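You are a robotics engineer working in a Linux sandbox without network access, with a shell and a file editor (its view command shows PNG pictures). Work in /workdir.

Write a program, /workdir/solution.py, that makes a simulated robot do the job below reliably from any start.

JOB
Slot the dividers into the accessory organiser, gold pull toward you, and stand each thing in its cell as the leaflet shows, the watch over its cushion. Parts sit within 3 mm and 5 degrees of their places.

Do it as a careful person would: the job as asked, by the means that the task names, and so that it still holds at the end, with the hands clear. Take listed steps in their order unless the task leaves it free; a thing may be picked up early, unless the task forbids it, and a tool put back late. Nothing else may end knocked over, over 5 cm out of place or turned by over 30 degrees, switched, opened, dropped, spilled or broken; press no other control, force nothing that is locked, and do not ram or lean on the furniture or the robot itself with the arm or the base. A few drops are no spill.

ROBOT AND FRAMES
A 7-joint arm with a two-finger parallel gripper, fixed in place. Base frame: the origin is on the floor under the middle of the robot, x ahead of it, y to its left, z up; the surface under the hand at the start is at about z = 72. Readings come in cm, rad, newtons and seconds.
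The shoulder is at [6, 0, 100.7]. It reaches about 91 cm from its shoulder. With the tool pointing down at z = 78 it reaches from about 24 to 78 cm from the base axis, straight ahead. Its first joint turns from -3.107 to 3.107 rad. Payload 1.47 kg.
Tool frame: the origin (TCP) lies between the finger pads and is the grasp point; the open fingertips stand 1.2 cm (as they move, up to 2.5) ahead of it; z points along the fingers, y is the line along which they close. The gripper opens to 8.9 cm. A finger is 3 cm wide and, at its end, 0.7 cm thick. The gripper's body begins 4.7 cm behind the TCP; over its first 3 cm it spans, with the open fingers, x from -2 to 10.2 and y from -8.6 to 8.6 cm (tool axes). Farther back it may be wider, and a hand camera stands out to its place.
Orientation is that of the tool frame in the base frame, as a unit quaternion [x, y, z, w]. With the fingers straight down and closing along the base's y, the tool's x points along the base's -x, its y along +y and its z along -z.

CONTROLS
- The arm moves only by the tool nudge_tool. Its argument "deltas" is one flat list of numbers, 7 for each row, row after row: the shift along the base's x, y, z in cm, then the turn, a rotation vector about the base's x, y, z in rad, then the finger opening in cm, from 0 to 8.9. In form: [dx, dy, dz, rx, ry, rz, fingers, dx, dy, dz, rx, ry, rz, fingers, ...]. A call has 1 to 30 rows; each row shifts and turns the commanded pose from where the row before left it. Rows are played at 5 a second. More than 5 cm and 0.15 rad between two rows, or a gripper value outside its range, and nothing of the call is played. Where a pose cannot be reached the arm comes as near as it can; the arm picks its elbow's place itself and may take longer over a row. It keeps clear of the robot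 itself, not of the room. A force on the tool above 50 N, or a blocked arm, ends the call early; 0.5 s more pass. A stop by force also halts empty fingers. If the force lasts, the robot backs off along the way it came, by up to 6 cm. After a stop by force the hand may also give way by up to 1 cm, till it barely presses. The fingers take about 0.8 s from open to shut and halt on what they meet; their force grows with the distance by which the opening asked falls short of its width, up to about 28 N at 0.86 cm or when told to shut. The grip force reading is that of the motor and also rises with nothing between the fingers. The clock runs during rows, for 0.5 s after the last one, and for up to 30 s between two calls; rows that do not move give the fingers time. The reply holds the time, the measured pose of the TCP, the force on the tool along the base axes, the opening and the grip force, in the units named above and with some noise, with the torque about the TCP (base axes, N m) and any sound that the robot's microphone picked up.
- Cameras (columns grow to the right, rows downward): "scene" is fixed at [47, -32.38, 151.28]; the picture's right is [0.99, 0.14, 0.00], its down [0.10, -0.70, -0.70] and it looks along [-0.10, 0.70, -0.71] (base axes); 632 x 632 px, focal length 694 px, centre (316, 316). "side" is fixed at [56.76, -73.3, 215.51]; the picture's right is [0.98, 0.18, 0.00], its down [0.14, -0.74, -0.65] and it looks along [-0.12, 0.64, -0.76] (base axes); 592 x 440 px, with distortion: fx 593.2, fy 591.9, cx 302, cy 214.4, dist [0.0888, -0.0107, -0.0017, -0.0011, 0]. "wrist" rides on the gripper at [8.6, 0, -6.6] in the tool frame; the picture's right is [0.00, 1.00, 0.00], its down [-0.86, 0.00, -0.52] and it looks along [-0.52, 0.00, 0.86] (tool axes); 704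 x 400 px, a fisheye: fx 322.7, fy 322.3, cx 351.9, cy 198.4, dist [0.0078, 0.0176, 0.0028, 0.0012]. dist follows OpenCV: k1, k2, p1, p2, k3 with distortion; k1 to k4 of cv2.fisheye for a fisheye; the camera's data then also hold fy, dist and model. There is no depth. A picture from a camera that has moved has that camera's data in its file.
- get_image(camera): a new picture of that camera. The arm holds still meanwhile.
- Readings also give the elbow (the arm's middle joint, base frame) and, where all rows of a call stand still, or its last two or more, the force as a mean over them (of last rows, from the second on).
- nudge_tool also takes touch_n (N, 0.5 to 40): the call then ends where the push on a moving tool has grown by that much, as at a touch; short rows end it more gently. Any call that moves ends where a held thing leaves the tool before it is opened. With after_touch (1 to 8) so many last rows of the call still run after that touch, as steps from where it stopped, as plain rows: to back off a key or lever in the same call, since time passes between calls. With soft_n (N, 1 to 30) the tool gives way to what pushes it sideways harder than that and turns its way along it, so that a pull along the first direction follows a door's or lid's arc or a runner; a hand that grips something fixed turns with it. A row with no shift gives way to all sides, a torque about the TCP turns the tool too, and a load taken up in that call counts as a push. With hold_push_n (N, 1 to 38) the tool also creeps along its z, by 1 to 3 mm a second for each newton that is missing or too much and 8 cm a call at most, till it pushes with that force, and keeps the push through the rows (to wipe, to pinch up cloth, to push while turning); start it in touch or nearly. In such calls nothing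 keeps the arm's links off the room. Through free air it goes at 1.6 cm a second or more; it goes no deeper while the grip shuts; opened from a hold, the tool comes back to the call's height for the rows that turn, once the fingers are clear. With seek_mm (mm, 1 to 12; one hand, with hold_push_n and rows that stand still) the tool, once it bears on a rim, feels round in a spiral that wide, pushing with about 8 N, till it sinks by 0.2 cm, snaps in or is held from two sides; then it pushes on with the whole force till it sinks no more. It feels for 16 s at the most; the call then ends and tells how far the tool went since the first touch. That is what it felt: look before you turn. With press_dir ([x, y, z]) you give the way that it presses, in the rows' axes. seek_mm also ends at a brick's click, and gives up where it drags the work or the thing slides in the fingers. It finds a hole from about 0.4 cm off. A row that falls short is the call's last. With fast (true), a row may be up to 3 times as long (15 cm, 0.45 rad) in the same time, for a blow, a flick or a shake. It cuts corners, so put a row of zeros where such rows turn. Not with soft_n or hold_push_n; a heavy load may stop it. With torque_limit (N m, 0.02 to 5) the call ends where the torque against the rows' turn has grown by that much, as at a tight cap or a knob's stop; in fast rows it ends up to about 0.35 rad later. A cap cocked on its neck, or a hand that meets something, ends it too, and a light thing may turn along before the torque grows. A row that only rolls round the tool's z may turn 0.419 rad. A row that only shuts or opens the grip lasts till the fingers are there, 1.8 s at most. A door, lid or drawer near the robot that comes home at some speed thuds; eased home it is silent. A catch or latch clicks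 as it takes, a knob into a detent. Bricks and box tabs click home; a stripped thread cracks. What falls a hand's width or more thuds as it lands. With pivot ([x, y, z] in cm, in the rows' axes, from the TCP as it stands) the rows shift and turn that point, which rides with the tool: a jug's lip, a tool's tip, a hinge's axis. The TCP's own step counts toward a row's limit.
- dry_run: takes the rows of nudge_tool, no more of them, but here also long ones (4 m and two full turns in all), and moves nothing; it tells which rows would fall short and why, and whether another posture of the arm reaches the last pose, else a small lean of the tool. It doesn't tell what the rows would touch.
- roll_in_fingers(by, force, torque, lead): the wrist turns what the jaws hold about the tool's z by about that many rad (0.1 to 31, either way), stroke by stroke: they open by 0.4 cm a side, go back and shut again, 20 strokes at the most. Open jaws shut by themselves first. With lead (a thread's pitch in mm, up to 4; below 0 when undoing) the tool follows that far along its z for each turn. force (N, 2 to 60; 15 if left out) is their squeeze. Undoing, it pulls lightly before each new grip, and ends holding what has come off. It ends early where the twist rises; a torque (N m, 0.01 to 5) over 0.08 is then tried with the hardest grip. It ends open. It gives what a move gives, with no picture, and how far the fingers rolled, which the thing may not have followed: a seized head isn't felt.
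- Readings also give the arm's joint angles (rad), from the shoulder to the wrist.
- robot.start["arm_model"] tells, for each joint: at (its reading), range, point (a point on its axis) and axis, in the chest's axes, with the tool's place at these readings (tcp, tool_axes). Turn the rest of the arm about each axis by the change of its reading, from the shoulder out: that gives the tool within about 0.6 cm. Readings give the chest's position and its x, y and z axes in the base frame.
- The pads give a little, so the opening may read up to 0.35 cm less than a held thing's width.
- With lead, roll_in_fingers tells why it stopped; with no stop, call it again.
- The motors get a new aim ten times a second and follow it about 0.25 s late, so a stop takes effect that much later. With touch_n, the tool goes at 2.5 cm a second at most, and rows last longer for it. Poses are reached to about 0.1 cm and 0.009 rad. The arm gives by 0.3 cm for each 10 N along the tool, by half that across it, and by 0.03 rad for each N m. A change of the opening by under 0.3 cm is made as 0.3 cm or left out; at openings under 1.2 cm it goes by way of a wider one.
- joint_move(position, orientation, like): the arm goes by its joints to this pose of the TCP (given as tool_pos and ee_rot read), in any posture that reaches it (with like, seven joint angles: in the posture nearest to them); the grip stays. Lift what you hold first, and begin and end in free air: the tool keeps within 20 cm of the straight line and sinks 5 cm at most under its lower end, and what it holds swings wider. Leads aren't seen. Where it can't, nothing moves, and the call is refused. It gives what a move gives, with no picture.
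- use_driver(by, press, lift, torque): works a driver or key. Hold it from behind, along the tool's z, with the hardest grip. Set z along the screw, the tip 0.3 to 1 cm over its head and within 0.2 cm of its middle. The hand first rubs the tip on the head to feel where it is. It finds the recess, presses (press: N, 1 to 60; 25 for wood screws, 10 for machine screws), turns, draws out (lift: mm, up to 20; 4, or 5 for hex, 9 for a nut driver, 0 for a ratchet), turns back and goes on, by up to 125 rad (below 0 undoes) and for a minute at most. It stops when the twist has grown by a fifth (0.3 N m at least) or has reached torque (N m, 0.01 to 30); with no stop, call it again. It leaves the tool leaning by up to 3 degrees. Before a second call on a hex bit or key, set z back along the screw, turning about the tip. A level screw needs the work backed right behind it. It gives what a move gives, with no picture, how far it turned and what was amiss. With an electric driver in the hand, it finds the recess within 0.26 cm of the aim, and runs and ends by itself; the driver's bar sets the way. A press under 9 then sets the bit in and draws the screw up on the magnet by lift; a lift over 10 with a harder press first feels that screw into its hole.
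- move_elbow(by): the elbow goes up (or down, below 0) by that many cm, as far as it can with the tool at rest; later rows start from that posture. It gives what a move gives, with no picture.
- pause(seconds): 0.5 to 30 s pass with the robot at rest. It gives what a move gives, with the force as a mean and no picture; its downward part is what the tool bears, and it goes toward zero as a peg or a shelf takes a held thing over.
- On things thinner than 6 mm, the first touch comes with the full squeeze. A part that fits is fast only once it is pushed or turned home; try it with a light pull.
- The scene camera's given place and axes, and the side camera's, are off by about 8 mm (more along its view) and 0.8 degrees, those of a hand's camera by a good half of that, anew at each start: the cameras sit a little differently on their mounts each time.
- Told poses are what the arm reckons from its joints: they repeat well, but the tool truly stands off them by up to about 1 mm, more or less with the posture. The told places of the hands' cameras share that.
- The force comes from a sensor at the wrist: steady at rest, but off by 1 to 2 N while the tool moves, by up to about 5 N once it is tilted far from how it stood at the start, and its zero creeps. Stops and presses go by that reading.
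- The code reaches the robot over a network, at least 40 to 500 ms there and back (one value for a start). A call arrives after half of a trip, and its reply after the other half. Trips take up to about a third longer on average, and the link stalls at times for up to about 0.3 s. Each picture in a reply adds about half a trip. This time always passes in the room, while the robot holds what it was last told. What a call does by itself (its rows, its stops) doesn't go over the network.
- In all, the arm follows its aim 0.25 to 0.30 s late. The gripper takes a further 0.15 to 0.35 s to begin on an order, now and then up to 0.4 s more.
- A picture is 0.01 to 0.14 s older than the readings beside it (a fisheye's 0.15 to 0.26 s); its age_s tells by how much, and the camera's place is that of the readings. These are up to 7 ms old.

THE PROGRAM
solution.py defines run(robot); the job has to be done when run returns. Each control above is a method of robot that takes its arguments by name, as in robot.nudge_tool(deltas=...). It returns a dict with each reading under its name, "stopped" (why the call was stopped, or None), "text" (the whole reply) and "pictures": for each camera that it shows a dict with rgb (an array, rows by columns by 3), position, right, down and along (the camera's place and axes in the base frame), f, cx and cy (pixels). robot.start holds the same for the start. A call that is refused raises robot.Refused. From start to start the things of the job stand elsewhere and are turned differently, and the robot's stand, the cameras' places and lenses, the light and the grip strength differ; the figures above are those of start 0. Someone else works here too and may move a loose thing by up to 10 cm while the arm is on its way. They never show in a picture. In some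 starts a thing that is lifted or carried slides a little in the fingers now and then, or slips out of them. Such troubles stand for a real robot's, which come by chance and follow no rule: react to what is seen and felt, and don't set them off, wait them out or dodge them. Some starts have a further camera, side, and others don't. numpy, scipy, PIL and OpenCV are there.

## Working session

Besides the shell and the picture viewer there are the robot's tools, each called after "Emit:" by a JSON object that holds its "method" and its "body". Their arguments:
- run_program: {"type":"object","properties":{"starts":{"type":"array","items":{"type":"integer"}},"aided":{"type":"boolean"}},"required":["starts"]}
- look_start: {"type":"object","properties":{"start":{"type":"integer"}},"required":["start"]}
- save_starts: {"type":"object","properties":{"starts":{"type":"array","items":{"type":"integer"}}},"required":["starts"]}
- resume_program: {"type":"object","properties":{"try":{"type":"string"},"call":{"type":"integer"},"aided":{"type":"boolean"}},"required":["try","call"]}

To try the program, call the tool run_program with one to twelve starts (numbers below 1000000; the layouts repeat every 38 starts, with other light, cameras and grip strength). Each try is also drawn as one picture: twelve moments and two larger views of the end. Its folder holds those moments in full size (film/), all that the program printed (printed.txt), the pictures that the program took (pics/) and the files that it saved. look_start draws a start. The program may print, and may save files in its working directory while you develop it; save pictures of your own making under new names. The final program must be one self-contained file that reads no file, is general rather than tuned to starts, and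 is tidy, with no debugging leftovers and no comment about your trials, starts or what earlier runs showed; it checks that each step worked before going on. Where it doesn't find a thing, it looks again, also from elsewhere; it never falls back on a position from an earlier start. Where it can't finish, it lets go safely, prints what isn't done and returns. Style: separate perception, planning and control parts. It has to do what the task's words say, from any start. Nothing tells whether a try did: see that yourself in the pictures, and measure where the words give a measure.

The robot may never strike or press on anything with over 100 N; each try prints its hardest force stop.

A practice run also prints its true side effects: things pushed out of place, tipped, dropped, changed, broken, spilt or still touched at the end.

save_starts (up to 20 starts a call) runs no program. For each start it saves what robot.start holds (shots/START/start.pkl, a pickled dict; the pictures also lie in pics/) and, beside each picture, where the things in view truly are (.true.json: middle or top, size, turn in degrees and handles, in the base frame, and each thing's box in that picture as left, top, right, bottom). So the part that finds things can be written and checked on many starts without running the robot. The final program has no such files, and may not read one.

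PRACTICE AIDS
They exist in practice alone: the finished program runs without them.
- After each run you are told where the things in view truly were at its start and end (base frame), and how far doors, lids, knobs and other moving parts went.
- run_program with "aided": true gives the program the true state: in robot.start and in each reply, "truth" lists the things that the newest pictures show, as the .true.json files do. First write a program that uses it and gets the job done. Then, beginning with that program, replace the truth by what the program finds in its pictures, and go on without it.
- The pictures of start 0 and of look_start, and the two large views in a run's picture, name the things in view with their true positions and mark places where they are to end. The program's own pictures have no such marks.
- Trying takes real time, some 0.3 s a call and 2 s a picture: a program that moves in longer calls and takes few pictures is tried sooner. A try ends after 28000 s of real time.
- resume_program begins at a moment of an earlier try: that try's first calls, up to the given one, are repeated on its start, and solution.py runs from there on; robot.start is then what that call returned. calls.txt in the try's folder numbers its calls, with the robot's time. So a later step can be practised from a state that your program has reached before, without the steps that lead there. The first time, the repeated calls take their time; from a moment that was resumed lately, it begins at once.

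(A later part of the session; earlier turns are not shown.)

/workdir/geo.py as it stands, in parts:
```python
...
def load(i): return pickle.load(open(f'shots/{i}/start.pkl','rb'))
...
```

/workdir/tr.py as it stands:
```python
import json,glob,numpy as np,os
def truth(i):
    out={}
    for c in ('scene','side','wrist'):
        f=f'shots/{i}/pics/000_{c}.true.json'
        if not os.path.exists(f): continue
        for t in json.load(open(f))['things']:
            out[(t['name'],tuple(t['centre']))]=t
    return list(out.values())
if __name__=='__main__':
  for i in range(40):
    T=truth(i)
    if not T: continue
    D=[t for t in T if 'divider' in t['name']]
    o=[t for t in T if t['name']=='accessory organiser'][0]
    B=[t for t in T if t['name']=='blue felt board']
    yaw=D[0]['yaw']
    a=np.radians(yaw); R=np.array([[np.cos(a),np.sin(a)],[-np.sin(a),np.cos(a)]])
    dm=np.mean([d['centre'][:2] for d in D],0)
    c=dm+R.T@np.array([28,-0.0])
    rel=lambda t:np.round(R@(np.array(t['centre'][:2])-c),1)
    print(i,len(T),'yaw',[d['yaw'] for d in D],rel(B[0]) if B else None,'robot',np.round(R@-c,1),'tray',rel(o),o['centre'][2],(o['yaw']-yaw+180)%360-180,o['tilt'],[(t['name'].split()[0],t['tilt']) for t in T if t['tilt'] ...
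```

View /workdir/tmp/a.png

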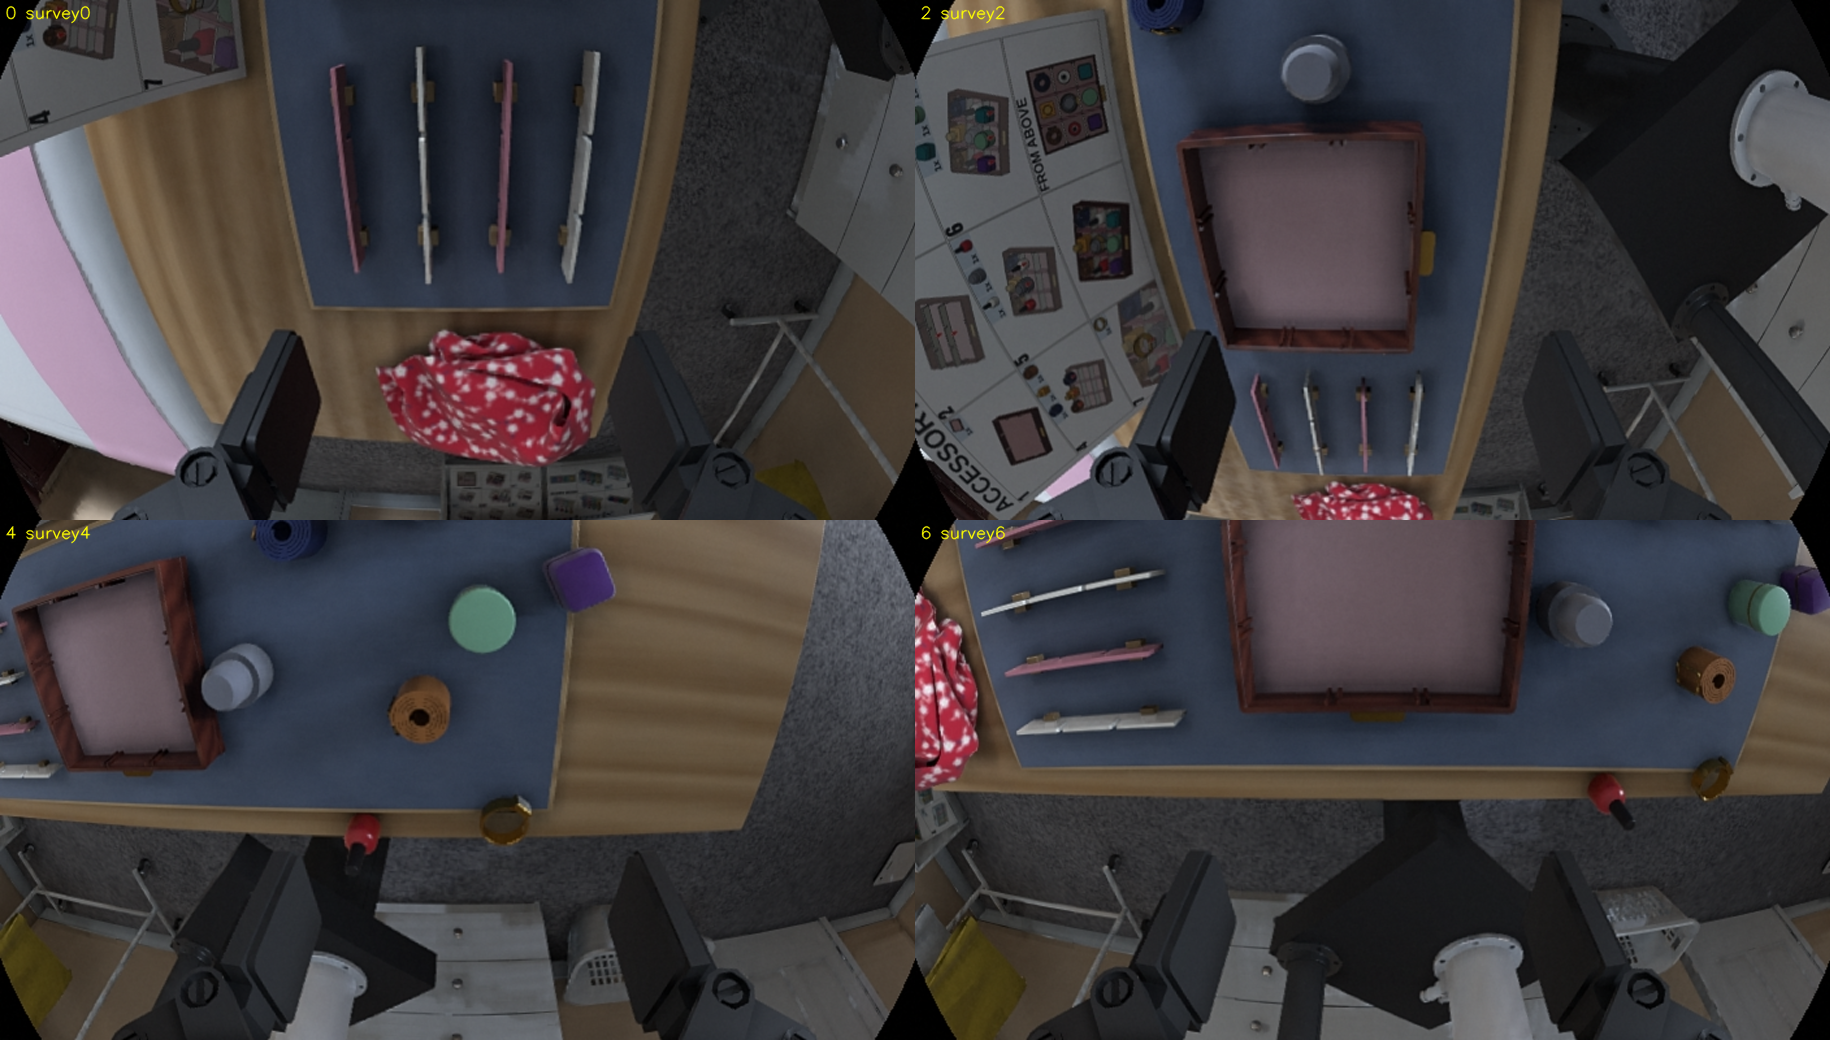

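View /workdir/tmp/b.png

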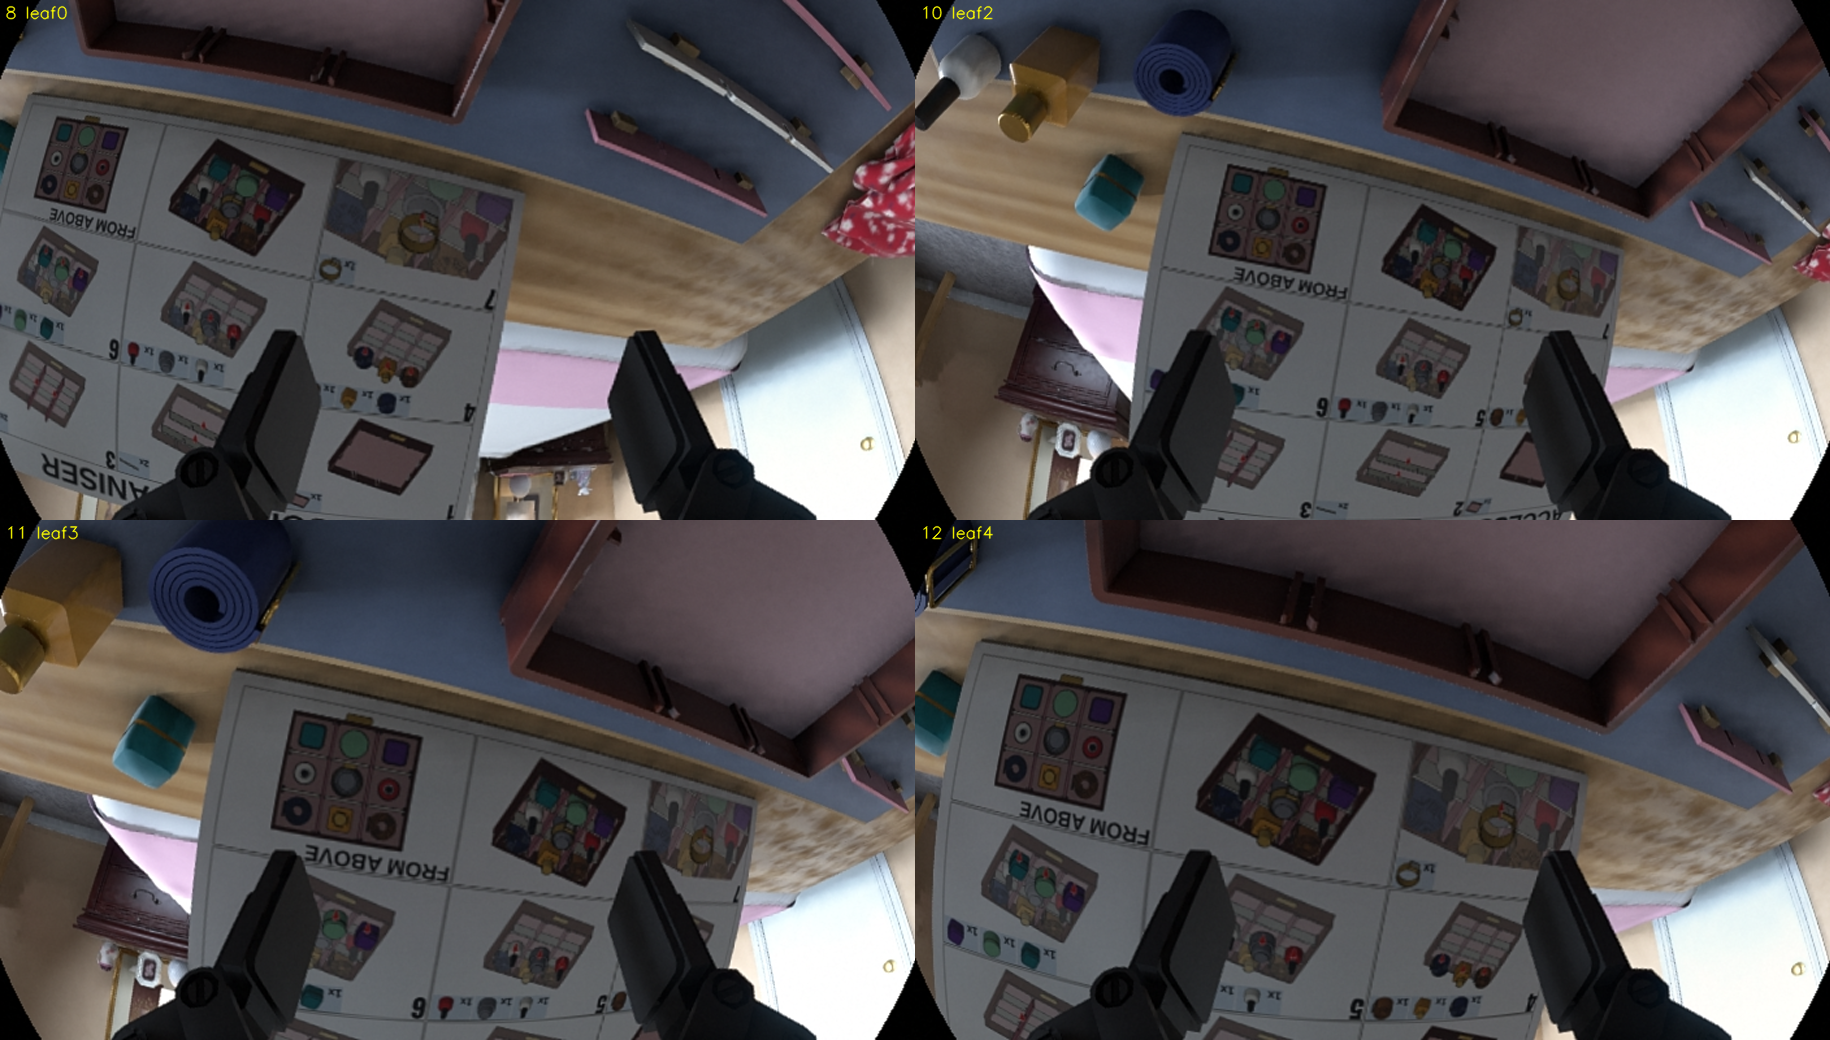

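View /workdir/runs/006_start2/film.png

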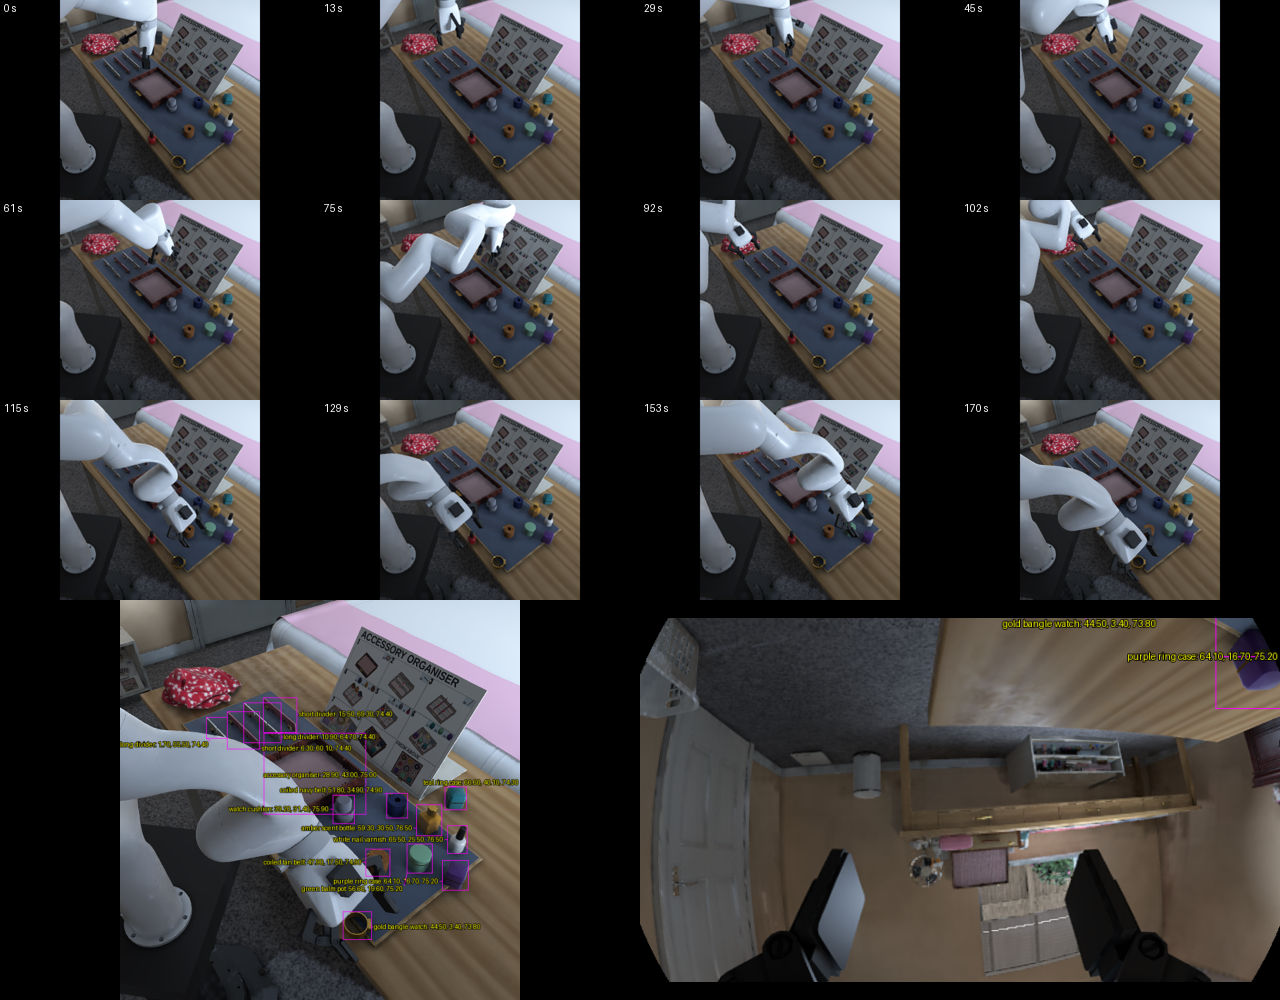

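```bash
cd /workdir; cat > cal.py <<'E'
import numpy as np,cv2,pickle,sys,time
from scipy.spatial.transform import Rotation as Rot
from scipy.optimize import least_squares
def unproj(p,uv):
    x=(uv[:,0]-p['cx'])/p['f'];y=(uv[:,1]-p['cy'])/p['fy'];rd=np.hypot(x,y)+1e-12;k=p['dist'];t=rd.copy()
    for _ in range(6):
        t2=t*t;t-= (t*(1+t2*(k[0]+t2*(k[1]+t2*(k[2]+t2*k[3]))))-rd)/(1+t2*(3*k[0]+t2*(5*k[1]+t2*(7*k[2]+t2*9*k[3]))))
    s=np.sin(t)/rd
    return np.stack([x*s,y*s,np.cos(t)],1)
def axes(p):
    u,_,v=np.linalg.svd(np.stack([p['right'],p['down'],p['along']],1));return u@v
def proj(p,X,h=np.zeros(6)):
    A=axes(p);C=p['position']+A@h[:3];A=A@Rot.from_rotvec(h[3:6]).as_matrix()
    q=(np.asarray(X)-C)@A;r=np.hypot(q[...,0],q[...,1])+1e-12;t=np.arctan2(r,q[...,2]);k=p['dist'];t2=t*t
    d=t*(1+t2*(k[0]+t2*(k[1]+t2*(k[2]+t2*k[3]))))/r
    return np.stack([q[...,0]*d*p['f']+p['cx'],q[...,1]*d*p['fy']+p['cy']],-1)
def rays(p,uv,h=np.zeros(6)):
    A=axes(p);C=p['position']+A@h[:3];A=A@Rot.from_rotvec(h[3:6]).as_matrix()
    return C,unproj(p,np.asarray(uv,float).reshape(-1,2))@A.T
def matches(P):
    sift=cv2.SIFT_create(3000,contrastThreshold=0.012,enable_precise_upscale=True);F=[]
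    for p in P:
        g=cv2.cvtColor(p['rgb'],cv2.COLOR_RGB2GRAY);g=(255*np.sqrt(g/255.)).astype('u1')
        m=np.full(g.shape,255,'u1');m[245:,:260]=0;m[245:,450:]=0;m[380:]=0
        yy,xx=np.mgrid[:400,:704];m[np.hypot(xx-352,yy-198)>335]=0
        k,d=sift.detectAndCompute(g,m);d=np.sqrt(d/(d.sum(1,keepdims=True)+1e-9))
        uv=np.array([q.pt for q in k]);F.append((uv,d,unproj(p,uv),np.array([q.size for q in k])))
    M=[]
    for i in range(len(P)):
        for j in range(i):
            Ci,Cj=P[i]['position'],P[j]['position'];b=Cj-Ci
            if np.linalg.norm(b)<3: continue
            s=F[i][1]@F[j][1].T;a=s.argmax(1);best=s.max(1);s2=np.partition(s,-2,axis=1)[:,-2]
            ok=(s.argmax(0)[a]==np.arange(len(a)))&((2-2*best)<0.64*(2-2*s2))
            ia=np.nonzero(ok)[0];ja=a[ok]
            di=F[i][2][ia]@axes(P[i]).T;dj=F[j][2][ja]@axes(P[j]).T
            c=(di*dj).sum(1);ti=(di@b-c*(dj@b))/(1-c*c+1e-9);tj=(c*(di@b)-dj@b)/(1-c*c+1e-9)
            gap=np.linalg.norm(Ci+ti[:,None]*di-Cj-tj[:,None]*dj,axis=1)
            g=(ti>5)&(tj>5)&(gap<1.5+0.03*ti)
            for x,y in zip(ia[g],ja[g]): M.append((i,j,*F[i][2][x],*F[j][2][y],max(F[i][3][x],F[j][3][y])))
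    return np.array(M)
def resid(h,P,M,pts=False):
    A0=np.array([axes(p) for p in P]);C=np.array([p['position'] for p in P])+A0@h[:3];A=A0@Rot.from_rotvec(h[3:6]).as_matrix()
    if len(h)>6:
        e=h[6:].reshape(-1,6);C=C+e[:,:3];A=Rot.from_rotvec(e[:,3:]).as_matrix()@A
    i=M[:,0].astype(int);j=M[:,1].astype(int)
    di=np.einsum('nab,nb->na',A[i],M[:,2:5]);dj=np.einsum('nab,nb->na',A[j],M[:,5:8]);b=C[j]-C[i]
    e=(np.cross(di,dj)*b).sum(1);n=np.sqrt((np.cross(b,di)**2).sum(1)+(np.cross(b,dj)**2).sum(1))
    if pts:
        c=(di*dj).sum(1);ti=((di*b).sum(1)-c*(dj*b).sum(1))/(1-c*c+1e-9)
        return C[i]+ti[:,None]*di,ti
    return e/n*322
def solve(P,M):
    h=np.zeros(6)
    for fs in (3,1,0.4):
        r=least_squares(resid,h,args=(P,M),loss='cauchy',f_scale=fs,x_scale=[1,1,1,.03,.03,.03]);h=r.x
    e=resid(h,P,M);cov=np.linalg.inv(r.jac.T@r.jac)*0.3**2
    print('n',len(M),'inl',(abs(e)<1).sum(),'med',np.median(abs(e)).round(3),'h',h[:3].round(3),np.degrees(h[3:]).round(3),'sd',np.sqrt(np.diag(cov)).round(4))
    return h
if __name__=='__main__':
    S=pickle.load(open(sys.argv[1],'rb'));
    for idx in eval(sys.argv[2]):
        P=[S[i][1]['pictures']['wrist'] for i in idx]
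        t=time.time();M=matches(P);h=solve(P,M);print(time.time()-t)
E
python3 cal.py runs/006_start2/shots.pkl "[range(8),range(13),range(8,13),range(13,29),range(29)]"
```

```text
n 2072 inl 1874 med 0.152 h [ -0.065  12.537 -20.902] [-0.315 -0.389 -0.25 ] sd [1.7900e-02 5.7918e+00 9.5991e+00 2.0000e-04 2.0000e-04 2.0000e-04]
1.0117518901824951
n 6568 inl 5944 med 0.186 h [-0.033  0.211 -0.434] [-0.264 -0.444 -0.253] sd [0.0077 0.0165 0.0132 0.0001 0.0001 0.0001]
1.985856056213379
n 2737 inl 2474 med 0.182 h [ 31.645 -35.975 -32.222] [-0.233 -0.395 -0.22 ] sd [5.5530e+00 5.8330e+00 5.2485e+00 3.0000e-04 4.0000e-04 2.0000e-04]
0.7357172966003418
n 4614 inl 3776 med 0.28 h [ 0.826 -5.827 -0.771] [-0.342 -0.287 -0.025] sd [9.5340e-01 5.3779e+00 1.9104e+00 3.0000e-04 5.0000e-04 3.0000e-04]
2.2135813236236572
n 13495 inl 11631 med 0.246 h [-0.084  0.112 -0.341] [-0.282 -0.414 -0.226] sd [0.0045 0.0086 0.0054 0.0001 0.0001 0.0001]
5.857391357421875
```

```bash
cd /workdir; python3 - <<'E'
from tr import *
import pickle
for i in range(38):
    T=truth(i)
    D=[t for t in T if 'divider' in t['name']]
    X=[t for t in T if 'divider' not in t['name'] and t['name'] not in('blue felt board','accessory organiser')]
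    r=lambda t:round(float(np.hypot(t['centre'][0]-6,t['centre'][1])),1)
    yaw=D[0]['yaw'];a=np.radians(yaw); R=np.array([[np.cos(a),np.sin(a)],[-np.sin(a),np.cos(a)]])
    c=np.mean([d['centre'][:2] for d in D],0)+R.T@np.array([28,0.25])
    P=np.array([R@(np.array(t['centre'][:2])-c) for t in X]);d=np.linalg.norm(P[:,None]-P,axis=2)+np.eye(len(P))*99
    print(i,[(t['name'][0],r(t)) for t in sorted(D,key=r)],'things r',min(map(r,X)),max(map(r,X)),'x',P[:,0].min().round(1),P[:,0].max().round(1),'y',P[:,1].min().round(1),P[:,1].max().round(1),'gap',d.min().round(1),'tray r',np.hypot(c[0]-6,c[1]).round(1))
E
```

```text
0 [('l', 59.0), ('s', 63.7), ('l', 68.7), ('s', 74.0)] things r 33.7 71.0 x 14.9 46.2 y -17.8 18.9 gap 7.7 tray r 53.2
1 [('l', 55.7), ('s', 60.1), ('l', 64.9), ('s', 70.0)] things r 32.2 67.6 x 15.5 51.1 y -14.4 19.0 gap 7.6 tray r 48.4
2 [('l', 55.7), ('s', 60.1), ('l', 64.9), ('s', 69.9)] things r 29.3 72.7 x 15.6 43.6 y -18.6 25.0 gap 8.0 tray r 48.4
3 [('l', 59.5), ('s', 63.7), ('l', 68.2), ('s', 73.0)] things r 35.4 71.8 x 22.1 50.0 y -15.9 25.5 gap 7.6 tray r 50.1
4 [('l', 59.5), ('s', 63.7), ('l', 68.2), ('s', 73.0)] things r 33.8 69.2 x 18.3 46.4 y -14.3 23.0 gap 7.8 tray r 50.1
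5 [('l', 62.7), ('s', 67.6), ('l', 72.8), ('s', 78.2)] things r 43.9 80.0 x 14.9 50.4 y -16.6 23.3 gap 7.4 tray r 58.0
6 [('l', 52.3), ('s', 56.3), ('l', 60.7), ('s', 65.5)] things r 23.0 56.7 x 16.6 45.7 y -18.0 13.4 gap 5.7 tray r 43.0
7 [('l', 59.5), ('s', 63.7), ('l', 68.2), ('s', 73.0)] things r 31.4 67.1 x 13.6 50.1 y -15.8 19.5 gap 6.4 tray r 50.1
8 [('l', 52.1), ('s', 56.0), ('l', 60.4), ('s', 65.2)] things r 28.6 63.4 x 15.3 46.3 y -15.4 22.7 gap 6.6 tray r 42.2
9 [('l', 44.3), ('s', 48.8), ('l', 53.8), ('s', 59.1)] things r 30.9 62.3 x 16.0 50.2 y -12.1 14.6 gap 6.7 tray r 39.8
10 [('l', 52.7), ('s', 56.7), ('l', 61.2), ('s', 66.0)] things r 26.3 57.4 x 17.1 50.4 y -16.0 14.5 gap 6.5 tray r 43.3
11 [('l', 41.6), ('s', 46.5), ('l', 51.8), ('s', 57.4)] things r 25.8 70.6 x 14.1 45.6 y -18.4 22.6 gap 7.3 tray r 40.3
12 [('l', 60.5), ('s', 64.7), ('l', 69.1), ('s', 74.0)] things r 28.4 61.9 x 14.3 48.4 y -19.7 14.5 gap 7.9 tray r 51.0
13 [('l', 54.4), ('s', 58.4), ('l', 62.9), ('s', 67.6)] things r 23.4 63.1 x 16.4 51.8 y -18.1 18.1 gap 8.0 tray r 44.6
14 [('l', 52.0), ('s', 56.7), ('l', 61.8), ('s', 67.1)] things r 33.2 68.3 x 15.2 49.9 y -18.3 19.1 gap 8.9 tray r 47.2
15 [('l', 66.4), ('s', 70.7), ('l', 75.2), ('s', 80.0)] things r 35.8 70.1 x 15.1 42.9 y -15.8 18.2 gap 6.9 tray r 56.6
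16 [('l', 56.3), ('s', 60.0), ('l', 64.1), ('s', 68.6)] things r 23.8 58.5 x 14.9 45.3 y -17.5 18.0 gap 5.9 tray r 44.3
17 [('l', 44.3), ('s', 48.8), ('l', 53.8), ('s', 59.1)] things r 34.0 62.2 x 13.7 45.6 y -18.5 18.3 gap 7.2 tray r 39.8
18 [('l', 44.3), ('s', 48.8), ('l', 53.8), ('s', 59.1)] things r 28.6 62.4 x 13.3 49.8 y -18.5 19.0 gap 8.9 tray r 39.8
19 [('l', 60.2), ('s', 65.4), ('l', 70.7), ('s', 76.2)] things r 44.6 84.8 x 18.7 53.1 y -14.0 25.0 gap 7.2 tray r 57.0
20 [('l', 47.5), ('s', 51.7), ('l', 56.4), ('s', 61.4)] things r 22.6 61.2 x 17.0 43.7 y -18.5 15.7 gap 7.3 tray r 40.6
21 [('l', 56.2), ('s', 61.1), ('l', 66.3), ('s', 71.7)] things r 39.2 79.2 x 15.6 42.6 y -12.2 26.6 gap 7.4 tray r 52.0
22 [('l', 55.8), ('s', 60.6), ('l', 65.6), ('s', 70.9)] things r 35.3 60.8 x 18.9 52.2 y -18.1 8.4 gap 7.7 tray r 50.7
23 [('l', 56.4), ('s', 61.8), ('l', 67.5), ('s', 73.2)] things r 49.5 85.6 x 15.4 49.0 y -15.7 24.8 gap 7.0 tray r 56.4
24 [('l', 44.3), ('s', 48.8), ('l', 53.8), ('s', 59.1)] things r 30.3 66.9 x 15.5 50.8 y -13.9 23.2 gap 7.3 tray r 39.8
25 [('l', 51.8), ('s', 56.4), ('l', 61.3), ('s', 66.5)] things r 34.5 71.1 x 18.1 50.1 y -16.8 23.9 gap 7.5 tray r 46.0
26 [('l', 44.3), ('s', 48.8), ('l', 53.8), ('s', 59.1)] things r 26.3 67.8 x 15.0 49.9 y -15.4 23.2 gap 8.2 tray r 39.8
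27 [('l', 52.1), ('s', 56.1), ('l', 60.5), ('s', 65.2)] things r 29.2 63.2 x 24.9 50.2 y -16.9 22.7 gap 7.0 tray r 42.3
28 [('l', 65.4), ('s', 69.9), ('l', 74.9), ('s', 80.0)] things r 43.5 74.0 x 14.7 50.8 y -15.4 18.8 gap 8.0 tray r 58.2
29 [('l', 40.7), ('s', 45.6), ('l', 50.9), ('s', 56.4)] things r 36.6 70.7 x 19.2 50.6 y -17.9 23.4 gap 8.4 tray r 39.5
30 [('l', 59.0), ('s', 63.7), ('l', 68.7), ('s', 74.0)] things r 42.2 76.2 x 20.1 50.6 y -14.8 24.1 gap 8.4 tray r 53.2
31 [('l', 44.3), ('s', 48.8), ('l', 53.8), ('s', 59.1)] things r 27.7 69.5 x 15.8 47.6 y -16.2 25.5 gap 8.4 tray r 39.8
32 [('l', 57.8), ('s', 62.5), ('l', 67.6), ('s', 72.9)] things r 39.2 68.8 x 15.5 49.6 y -16.7 18.1 gap 6.9 tray r 52.3
33 [('l', 55.7), ('s', 60.1), ('l', 64.9), ('s', 69.9)] things r 32.7 74.8 x 19.2 46.7 y -15.9 25.6 gap 6.3 tray r 48.4
34 [('l', 55.7), ('s', 60.1), ('l', 64.9), ('s', 69.9)] things r 31.0 73.6 x 17.3 50.4 y -18.9 26.1 gap 8.2 tray r 48.4
35 [('l', 40.7), ('s', 45.6), ('l', 50.9), ('s', 56.4)] things r 32.5 65.9 x 18.9 46.5 y -15.3 18.8 gap 7.6 tray r 39.5
36 [('l', 66.6), ('s', 70.8), ('l', 75.3), ('s', 80.1)] things r 34.9 73.4 x 14.4 50.9 y -17.7 22.2 gap 8.0 tray r 56.7
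37 [('l', 54.4), ('s', 59.6), ('l', 64.9), ('s', 70.5)] things r 43.3 76.5 x 19.0 50.8 y -15.9 16.3 gap 8.1 tray r 52.3
```

```bash
cd /workdir; cat > xlib.py <<'E'
import numpy as np, pickle, cv2
from scipy.spatial.transform import Rotation as Rot
def rot(v): return Rot.from_rotvec(v).as_matrix()
def rz(a): return rot([0,0,a])
def down(psi): return rz(psi)@np.diag([1.,-1,-1])
def wrap(a): return (a+np.pi)%(2*np.pi)-np.pi
def split(R):
    z=R[:,2];ax=np.cross([0,0,-1],z);s=np.linalg.norm(ax);t=ax/(s+1e-12)*np.arctan2(s,-z[2])
    U=rot(-t)@R
    return t,np.arctan2(U[1,0],U[0,0])
CAM=np.array([8.6,0,-6.6])
class Arm:
    def __init__(s,robot):
        s.r=robot; s.last=robot.start; s.grip=8.9; s.sync(); s.shots=[]
    def meas(s): return np.array(s.last['tool_pos']),Rot.from_quat(s.last['ee_rot']).as_matrix()
    def sync(s): s.p,s.R=s.meas()
    def go(s,p,R=None,grip=None,step=4.0,hold=0,**kw):
        R=s.R if R is None else R
        if grip is not None: s.grip=grip
        p=np.array(p,float)
        t0,y0=split(s.R);t1,y1=split(R)
        b=lambda q:np.arctan2(q[1],q[0]-6)
        dy=(b(p)-wrap(b(p)-y1))-(b(s.p)-wrap(b(s.p)-y0))
        n=int(max(1,np.ceil(np.linalg.norm(p-s.p)/step),np.ceil((abs(dy)+np.linalg.norm(t1-t0))/0.14)))
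        rows=[];Rp=s.R
        for k in range(1,n+1):
            Rk=rot(t0+(t1-t0)*k/n)@down(y0+dy*k/n)
            rows.append(list((p-s.p)/n)+list(Rot.from_matrix(Rk@Rp.T).as_rotvec())+[s.grip]);Rp=Rk
        rows+=[[0]*6+[s.grip]]*hold
        for k in range(0,len(rows),30):
            s.last=s.r.nudge_tool(deltas=[float(x) for r in rows[k:k+30] for x in r],**kw)
            if s.last['stopped']:
                print('STOP',s.last['stopped']); s.sync(); return s.last
        s.p=p;s.R=R
        e=s.err()
        if np.linalg.norm(e[0])>0.7 or np.linalg.norm(e[1])>0.04: print('SHORT',e,s.last['text']); s.sync()
        return s.last
    def err(s):
        p,R=s.meas()
        return np.round(p-s.p,2),np.round(Rot.from_matrix(R@s.R.T).as_rotvec(),3)
    def shot(s,tag,cam='wrist'):
        s.last=s.r.pause(seconds=0.5)
        g=s.r.get_image(camera=cam)
        r=dict(s.last); r['pictures']=g['pictures']; r['truth']=g.get('truth'); s.shots.append((tag,r))
        print(len(s.shots)-1,tag,r['time'],*s.err(),r['joint angles'],r['contact_force'])
        return r
    def look(s,X,psi,dist,tilt=0.0,off=0.3):
        "camera sees X 'off' rad from the tool axis; tilt>0 lifts the camera side"
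        R=down(psi)@rot([0,tilt,0])
        p=np.array(X)-R@(CAM+dist*np.array([-np.sin(off),0,np.cos(off)]))
        return p,R
    def save(s,name='shots.pkl'): pickle.dump(s.shots,open(name,'wb'))
E
cat > x2.py <<'E'
def run(robot):
    A=Arm(robot)
    T=robot.start['truth']
    b=[t for t in T if t['name']=='blue felt board'][0]
    a=np.radians(b['yaw']); B=rz(a); c=np.array(b['centre'][:2]+[0])
    W=lambda x,y,z:c+B@np.array([x,y,z]); D=np.radians
    P=W(0,-5,100); br=np.arctan2(P[1],P[0]-6)
    for k,j in enumerate([-2.6,-1.3,0,1.3,2.6]):
        A.go(P,down(br-j)); A.shot(f'yaw{k}')
    for k,(tx,ty) in enumerate([(0.45,0),(-0.45,0),(0,0.45),(0,-0.45)]):
        A.go(W(0,-5,96),rot(B@[tx,ty,0])@down(a+D(30))); A.shot(f'tilt{k}')
    # small steps
    A.go(W(0,0,90),down(a))
    for d in ([0.1,0,0],[0.1,0,0],[-0.1,0,0],[-0.1,0,0],[0,0.05,0],[0,0.05,0],[0,-0.05,0],[0,-0.05,0],[0,0,-.05],[0,0,.05]):
        r=A.go(A.p+d); print(d,r['tool_pos'],*A.err())
    for d in (0.004,0.004,-0.004,-0.004):
        r=A.go(A.p,rz(d)@A.R); print(d,r['ee_rot'],*A.err())
    for g in (7,5,3,1.5,0.4,0):
        A.go(A.p,grip=g,hold=4); r=A.shot(f'grip{g}'); print(r['width'],r['finger_force'])
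    A.go(A.p,grip=8.9,hold=3)
    for k,(x,y,psi,z) in enumerate([(0,1,0,86),(0,1,90,86),(0,1,180,86),(-3,4,0,81),(-3,-2,0,81),(3.5,-1,90,81),(-3.5,-1,90,81),(3,4,180,81),(0,-12,90,84)]):
        A.go(W(x,y,86),down(a+D(psi)));A.go(W(x,y,z)); A.shot(f'tray{k}');A.go(W(x,y,86))
    for k,(x,y,psi,z) in enumerate([(-28,-6.5,0,84),(-28,-6.5,180,84),(-24,-10,90,82),(-30,-4,90,82),(-24,-3,135,81),(-26,0,45,81)]):
        A.go(W(x,y,86),down(a+D(psi)));A.go(W(x,y,z)); A.shot(f'div{k}');A.go(W(x,y,86))
    for t in T:
        if t['name'] in('blue felt board','accessory organiser') or 'divider' in t['name'] or 'teal' in t['name']: continue
        p=np.array(t['centre']); br=np.arctan2(p[1],p[0]-6)
        for j,off,d in ((-1.9,0.6,17),(0,0.15,16),(1.9,0.6,17)):
            q,R=A.look(p,br-j,d,0,off); q[2]=max(q[2],83.5)
            A.go(q,R);A.shot(t['name'])
    A.save()
E
cat xlib.py x2.py > solution.py
```

```text
(no output)
```

Emit:
{"method": "run_program", "body": {"starts": [14], "aided": true}}

```text
start 14: the program ran to its end; ended at 337 s after 219 calls; force stops 0; side effects: none; picture: runs/007_start14/film.png
truly, at the start (base frame, cm): accessory organiser middle [32.4, 39.5, 75.0], turned -45.0 degrees; long divider middle [5.3, 52.0, 74.4], turned -45.0 degrees; short divider middle [9.9, 56.6, 74.4], turned -45.0 degrees; long divider middle [14.5, 61.2, 74.4], turned -45.0 degrees; short divider middle [19.1, 65.8, 74.4], turned -45.0 degrees; coiled tan belt middle [54.6, 4.4, 74.9], turned -114.0 degrees; amber scent bottle middle [41.2, 22.6, 76.5], turned 16.0 degrees; coiled navy belt middle [35.8, 14.7, 74.9], turned -127.0 degrees; red nail varnish middle [43.3, 10.0, 76.5], turned -125.0 degrees; watch cushion middle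 [48.3, -2.7, 75.5], turned -104.0 degrees; white nail varnish middle [69.5, 6.1, 73.5], turned -107.0 degrees; purple ring case middle [57.2, 41.2, 74.3], turned -127.0 degrees; green balm pot middle [47.9, 33.5, 75.2], turned 54.0 degrees; teal ring case middle [66.1, 32.4, 74.3], turned 143.0 degrees; gold bangle watch middle [63.5, 17.9, 73.8], turned 57.0 degrees; blue felt board middle [32.2, 39.2, 73.0], turned -45.0 degrees
truly, at the end (base frame, cm): accessory organiser middle [32.4, 39.5, 75.0], turned -45.0 degrees; long divider middle [5.3, 52.0, 74.4], turned -45.0 degrees; short divider middle [9.9, 56.6, 74.4], turned -45.0 degrees; long divider middle [14.5, 61.2, 74.4], turned -45.0 degrees; short divider middle [19.1, 65.8, 74.4], turned -45.0 degrees; coiled tan belt middle [54.6, 4.4, 74.9], turned -114.0 degrees; amber scent bottle middle [41.2, 22.6, 76.5], turned 16.0 degrees; coiled navy belt middle [35.8, 14.7, 74.9], turned -127.0 degrees; red nail varnish middle [43.3, 10.0, 76.5], turned -125.0 degrees; watch cushion middle [48.3, -2.7, 75.5], turned -104.0 degrees; white nail varnish middle [69.5, 6.1, 73.5], turned -107.0 degrees; purple ring case middle [57.2, 41.2, 74.3], turned -127.0 degrees; green balm pot middle [47.9, 33.5, 75.2], turned 54.0 degrees; teal ring case middle [66.1, 32.4, 74.3], turned 143.0 degrees; gold bangle watch middle [63.5, 17.9, 73.8], turned 57.0 degrees; blue felt board middle [32.2, 39.2, 73.0], turned -45.0 degrees
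7] [-0.1, 0.0, 0.0]
39 red nail varnish 234.9 [-0.26 -0.06 -0.2 ] [ 0.     0.    -0.006] [0.035, -0.079, 0.253, 2.543, 0.031, 0.674, -1.892] [0.0, 0.3, 0.2]
40 red nail varnish 239.9 [-0.24  0.01 -0.2 ] [ 0.004 -0.001 -0.003] [-0.155, -0.354, 0.436, 2.717, 0.22, 0.759, -0.162] [0.1, 0.0, 0.0]
41 red nail varnish 244.9 [-0.26 -0.1  -0.27] [ 0.004  0.001 -0.005] [-0.48, -0.099, 0.721, 2.543, 0.112, 0.677, 1.794] [-0.3, 0.3, 0.1]
42 watch cushion 252.2 [-0.34 -0.1  -0.3 ] [-0.003 -0.    -0.007] [-0.48, 0.052, 0.436, 2.417, -0.038, 0.679, -1.843] [0.0, 0.4, -0.3]
43 watch cushion 257.3 [-0.31 -0.06 -0.23] [-0.006  0.    -0.006] [-0.618, -0.194, 0.564, 2.609, 0.154, 0.703, -0.11] [-0.1, 0.0, 0.2]
44 watch cushion 262.3 [-0.21  0.02 -0.26] [ 0.001  0.003 -0.008] [-0.695, 0.065, 0.607, 2.409, -0.056, 0.686, 1.925] [0.1, -0.2, -0.4]
45 white nail varnish 270.6 [-0.24  0.07 -0.26] [-0.    -0.004 -0.009] [-0.559, 0.984, 1.03, 1.412, -0.864, 1.225, -1.428] [-0.3, 0.2, 0.0]
46 white nail varnish 275.8 [-0.19  0.07 -0.28] [-0.004  0.002 -0.014] [-0.583, 0.674, 0.824, 1.742, -0.583, 0.99, 0.384] [0.1, -0.3, -0.1]
47 white nail varnish 280.8 [-0.23  0.01 -0.24] [ 0.     0.003 -0.013] [-0.232, 0.737, 0.429, 1.442, -0.328, 1.037, 2.082] [-0.3, 0.1, -0.2]
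48 purple ring case 291.1 [-0.13 -0.07 -0.36] [ 0.002 -0.001 -0.01 ] [0.061, 1.093, 1.098, 1.272, -0.955, 1.316, -1.431] [0.1, -0.1, -0.3]
49 purple ring case 296.2 [-0.19 -0.19 -0.39] [ 0.001 -0.002 -0.009] [-0.045, 0.801, 0.937, 1.642, -0.719, 1.077, 0.438] [0.0, 0.0, -0.4]
50 purple ring case 301.4 [-0.16 -0.17 -0.32] [ 0.003  0.008 -0.013] [0.293, 0.845, 0.553, 1.311, -0.447, 1.112, 2.129] [-0.2, 0.0, -0.4]
51 green balm pot 309.2 [-0.06 -0.12 -0.3 ] [ 0.003 -0.003 -0.013] [-0.36, 0.895, 1.285, 1.899, -0.965, 1.145, -1.257] [0.0, 0.2, -0.2]
52 green balm pot 314.2 [-0.03 -0.22 -0.24] [-0.004 -0.001 -0.013] [-0.461, 0.476, 1.194, 2.169, -0.592, 0.88, 0.435] [0.0, 0.0, -0.4]
53 green balm pot 319.3 [-0.11 -0.19 -0.34] [-0.001  0.006 -0.014] [0.021, 0.475, 0.693, 1.951, -0.391, 0.859, 2.161] [-0.1, 0.2, -0.2]
54 gold bangle watch 326.7 [-0.08 -0.14 -0.36] [-0.001 -0.002 -0.019] [-0.497, 0.963, 1.14, 1.593, -0.925, 1.206, -1.349] [-0.3, -0.2, -0.2]
55 gold bangle watch 331.8 [ 0.02 -0.11 -0.34] [-0.003  0.004 -0.017] [-0.536, 0.632, 0.958, 1.892, -0.634, 0.958, 0.436] [-0.4, 0.3, 0.0]
56 gold bangle watch 336.8 [-0.03 -0.15 -0.32] [ 0.001  0.004 -0.016] [-0.154, 0.649, 0.541, 1.632, -0.384, 0.972, 2.133] [-0.1, 0.0, -0.1]
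```

```bash
cd /workdir; cut -c1-170 runs/007*/printed.txt | head -60
```

```text
0 yaw0 3.5 [-0.03 -0.09  0.06] [0.    0.    0.001] [1.459, -0.197, -0.422, 2.136, -0.087, 1.187, -2.529] [0.3, 0.0, 0.5]
1 yaw1 7.7 [-0.03 -0.03  0.03] [-0.001 -0.002  0.003] [1.368, -0.188, -0.337, 2.135, -0.068, 1.187, -1.246] [0.0, 0.5, 0.3]
2 yaw2 12.1 [-0.03 -0.05  0.06] [-0.001  0.002  0.001] [1.215, -0.18, -0.195, 2.135, -0.038, 1.187, 0.03] [0.2, 0.2, 0.2]
3 yaw3 16.3 [-0.04 -0.1   0.03] [-0.002  0.    -0.002] [1.14, -0.182, -0.126, 2.138, -0.024, 1.185, 1.321] [0.1, 0.2, 0.2]
4 yaw4 20.6 [ 0.01 -0.04  0.04] [-0.    -0.003 -0.001] [1.08, -0.178, -0.07, 2.136, -0.016, 1.183, 2.615] [0.3, 0.4, 0.4]
5 tilt0 25.5 [ 0.01 -0.02 -0.02] [-0.001  0.005 -0.003] [1.183, -0.417, -0.155, 2.623, -0.337, 0.518, 1.552] [-0.4, 0.2, -0.5]
6 tilt1 29.1 [-0.   -0.09 -0.04] [-0.     0.002 -0.002] [1.218, 0.223, -0.288, 1.77, 0.126, 1.604, 1.161] [-0.1, 0.0, 0.4]
7 tilt2 32.4 [-0.02 -0.08  0.  ] [-0.003 -0.001 -0.003] [1.141, -0.169, -0.332, 2.286, 0.456, 1.049, 0.84] [-0.2, 0.4, -0.1]
8 tilt3 36.0 [ 0.05 -0.06 -0.09] [-0.004  0.002 -0.001] [1.197, -0.012, 0.017, 2.096, -0.422, 1.286, 1.642] [0.4, -0.3, 0.6]
[0.1, 0, 0] [32.33, 39.18, 89.96] [ 0.03 -0.02 -0.04] [-0.003  0.003 -0.002]
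[0.1, 0, 0] [32.43, 39.21, 89.97] [ 0.03  0.01 -0.03] [-0.003  0.003 -0.002]
[-0.1, 0, 0] [32.33, 39.18, 89.99] [ 0.03 -0.02 -0.01] [-0.002  0.001 -0.002]
[-0.1, 0, 0] [32.23, 39.14, 89.99] [ 0.03 -0.06 -0.01] [-0.002  0.001 -0.002]
[0, 0.05, 0] [32.2, 39.25, 89.99] [ 0.    0.   -0.01] [-0.003  0.003 -0.002]
[0, 0.05, 0] [32.21, 39.24, 89.99] [ 0.01 -0.06 -0.01] [-0.002  0.001 -0.002]
[0, -0.05, 0] [32.21, 39.24, 89.99] [ 0.01 -0.01 -0.01] [-0.002  0.001 -0.002]
[0, -0.05, 0] [32.21, 39.24, 89.99] [ 0.01  0.04 -0.01] [-0.002  0.001 -0.002]
[0, 0, -0.05] [32.26, 39.16, 89.85] [ 0.06 -0.04 -0.1 ] [-0.002  0.001 -0.002]
[0, 0, 0.05] [32.21, 39.26, 90.01] [0.01 0.06 0.01] [-0.002  0.001 -0.002]
0.004 [0.925, -0.38, -0.001, 0.002] [ 0.02  0.05 -0.01] [-0.003  0.003  0.002]
0.004 [0.925, -0.38, 0.0, 0.001] [ 0.02  0.05 -0.01] [-0.002  0.001 -0.002]
-0.004 [0.925, -0.38, 0.0, 0.001] [ 0.02  0.05 -0.01] [-0.002  0.001  0.002]
-0.004 [0.923, -0.384, 0.0, 0.001] [ 0.02  0.05 -0.01] [-0.002  0.001 -0.003]
9 grip7 55.1 [ 0.02  0.05 -0.01] [-0.002  0.001 -0.003] [1.059, 0.087, -0.079, 2.14, 0.009, 0.918, 1.763] [0.1, 0.2, 0.6]
7.0 0.0
10 grip5 58.8 [ 0.02  0.05 -0.01] [-0.002  0.001 -0.003] [1.059, 0.087, -0.079, 2.14, 0.009, 0.918, 1.763] [0.1, 0.2, 0.5]
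4.99 0.1
11 grip3 62.6 [ 0.02  0.05 -0.01] [-0.002  0.001 -0.003] [1.059, 0.087, -0.079, 2.14, 0.009, 0.918, 1.763] [0.1, 0.1, 0.6]
2.99 0.0
12 grip1.5 66.2 [ 0.02  0.05 -0.01] [-0.002  0.001 -0.003] [1.059, 0.087, -0.079, 2.14, 0.009, 0.918, 1.763] [0.1, 0.1, 0.5]
1.47 0.0
13 grip0.4 69.9 [ 0.02  0.05 -0.01] [-0.002  0.001 -0.003] [1.059, 0.087, -0.079, 2.14, 0.009, 0.918, 1.763] [0.1, 0.0, 0.5]
0.4 0.0
14 grip0 73.6 [ 0.02  0.05 -0.01] [-0.002  0.001 -0.003] [1.059, 0.087, -0.079, 2.14, 0.009, 0.918, 1.763] [0.1, 0.1, 0.3]
0.0 22.8
15 tray0 79.5 [ 0.01  0.   -0.07] [-0.003  0.003 -0.003] [1.133, 0.183, -0.161, 2.15, 0.04, 0.815, 1.737] [-0.2, 0.0, 0.2]
16 tray1 86.1 [ 0.01 -0.01 -0.08] [-0.003 -0.003 -0.003] [0.969, 0.18, 0.01, 2.152, -0.007, 0.812, 0.201] [-0.3, -0.2, 0.3]
17 tray2 92.6 [ 0.   -0.01 -0.07] [ 0.003 -0.003 -0.   ] [0.803, 0.18, 0.18, 2.155, -0.044, 0.806, -1.347] [0.0, -0.1, 0.1]
18 tray3 101.5 [ 0.03 -0.14 -0.05] [-0.002  0.005  0.001] [1.203, 0.379, -0.19, 2.04, 0.108, 0.735, 1.728] [0.0, -0.1, 0.3]
19 tray4 106.5 [-0.   -0.15 -0.01] [-0.002  0.005  0.001] [1.223, 0.216, -0.173, 2.276, 0.065, 0.658, 1.787] [0.0, -0.2, 0.4]
20 tray5 113.5 [-0.04 -0.08 -0.04] [-0.002 -0.001 -0.001] [1.086, 0.209, -0.176, 2.288, 0.058, 0.651, 0.086] [0.4, 0.4, 0.3]
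21 tray6 120.0 [ 0.01 -0.09 -0.06] [-0.002 -0.001 -0.001] [1.147, 0.246, -0.089, 2.232, 0.033, 0.667, 0.251] [0.0, -0.3, -0.2]
22 tray7 126.9 [ 0.04 -0.1   0.02] [-0.004 -0.    -0.002] [0.922, 0.342, -0.016, 2.087, 0.003, 0.714, -1.45] [-0.1, 0.1, 0.4]
23 tray8 133.9 [ 0.01 -0.15 -0.02] [-0.002 -0.001 -0.001] [0.969, -0.171, 0.08, 2.632, 0.019, 0.681, 0.248] [-0.1, 0.0, 0.4]
24 div0 140.4 [-0.06 -0.17 -0.04] [-0.003  0.003  0.004] [1.319, 0.403, 0.237, 1.908, -0.12, 0.848, 2.402] [0.4, 0.2, 0.2]
25 div1 149.2 [-0.04 -0.21  0.03] [ 0.004 -0.002 -0.   ] [0.881, 0.503, 0.733, 1.902, -0.428, 0.895, -0.527] [-0.1, 0.0, 0.2]
26 div2 156.0 [-0.05 -0.2   0.  ] [ 0.001 -0.002 -0.001] [1.016, 0.318, 0.525, 2.147, -0.239, 0.73, 0.916] [0.2, 0.2, 0.0]
27 div3 160.8 [-0.04 -0.19 -0.02] [-0.003  0.001 -0.001] [1.122, 0.574, 0.48, 1.766, -0.33, 0.885, 0.963] [-0.1, -0.1, 0.0]
28 div4 166.5 [-0.05 -0.17 -0.04] [-0.001 -0.001  0.003] [0.899, 0.529, 0.597, 1.911, -0.4, 0.822, 0.138] [0.0, 0.1, 0.2]
29 div5 173.3 [-0.03 -0.23 -0.05] [-0.004  0.002 -0.002] [1.155, 0.576, 0.323, 1.752, -0.23, 0.855, 1.585] [-0.2, -0.4, 0.0]
30 coiled tan belt 180.4 [-0.   -0.16 -0.09] [-0.003 -0.005  0.004] [0.117, 0.234, -0.009, 2.164, -0.003, 0.74, -1.881] [-0.1, 0.2, 0.0]
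31 coiled tan belt 185.4 [ 0.08 -0.18 -0.15] [0.004 0.    0.002] [0.236, 0.058, -0.15, 2.377, 0.019, 0.707, -0.021] [-0.2, 0.0, -0.3]
32 coiled tan belt 190.4 [ 0.05 -0.21 -0.04] [0.003 0.002 0.001] [0.41, 0.251, -0.354, 2.155, 0.131, 0.756, 1.778] [0.0, -0.1, -0.4]
33 amber scent bottle 199.6 [-0.01 -0.14 -0.18] [ 0.001 -0.003 -0.002] [0.445, 0.024, 0.145, 2.428, -0.007, 0.688, -1.873] [0.1, 0.0, 0.2]
34 amber scent bottle 204.6 [-0.09 -0.13 -0.14] [ 0.     0.    -0.003] [0.347, -0.209, 0.225, 2.611, 0.07, 0.735, -0.054] [0.3, 0.6, 0.1]
35 amber scent bottle 209.7 [-0.05 -0.14 -0.16] [ 0.001  0.002 -0.008] [0.218, 0.028, 0.326, 2.423, -0.01, 0.695, 1.89] [0.2, 0.1, 0.0]
36 coiled navy belt 217.4 [-0.19 -0.14 -0.26] [ 0.003  0.001 -0.003] [0.435, -0.243, 0.052, 2.73, 0.026, 0.651, -1.892] [0.2, -0.2, 0.0]
37 coiled navy belt 222.4 [-0.25 -0.14 -0.36] [-0.001 -0.002 -0.004] [0.168, -0.52, 0.337, 2.911, 0.243, 0.74, -0.173] [0.3, 0.5, -0.1]
38 coiled navy belt 227.4 [-0.15 -0.11 -0.28] [-0.     0.006 -0.007] [-0.278, -0.309, 0.742, 2.714, 0.335, 0.691, 1.627] [-0.1, 0.0, 0.0]
39 red nail varnish 234.9 [-0.26 -0.06 -0.2 ] [ 0.     0.    -0.006] [0.035, -0.079, 0.253, 2.543, 0.031, 0.674, -1.892] [0.0, 0.3, 0.2]
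```

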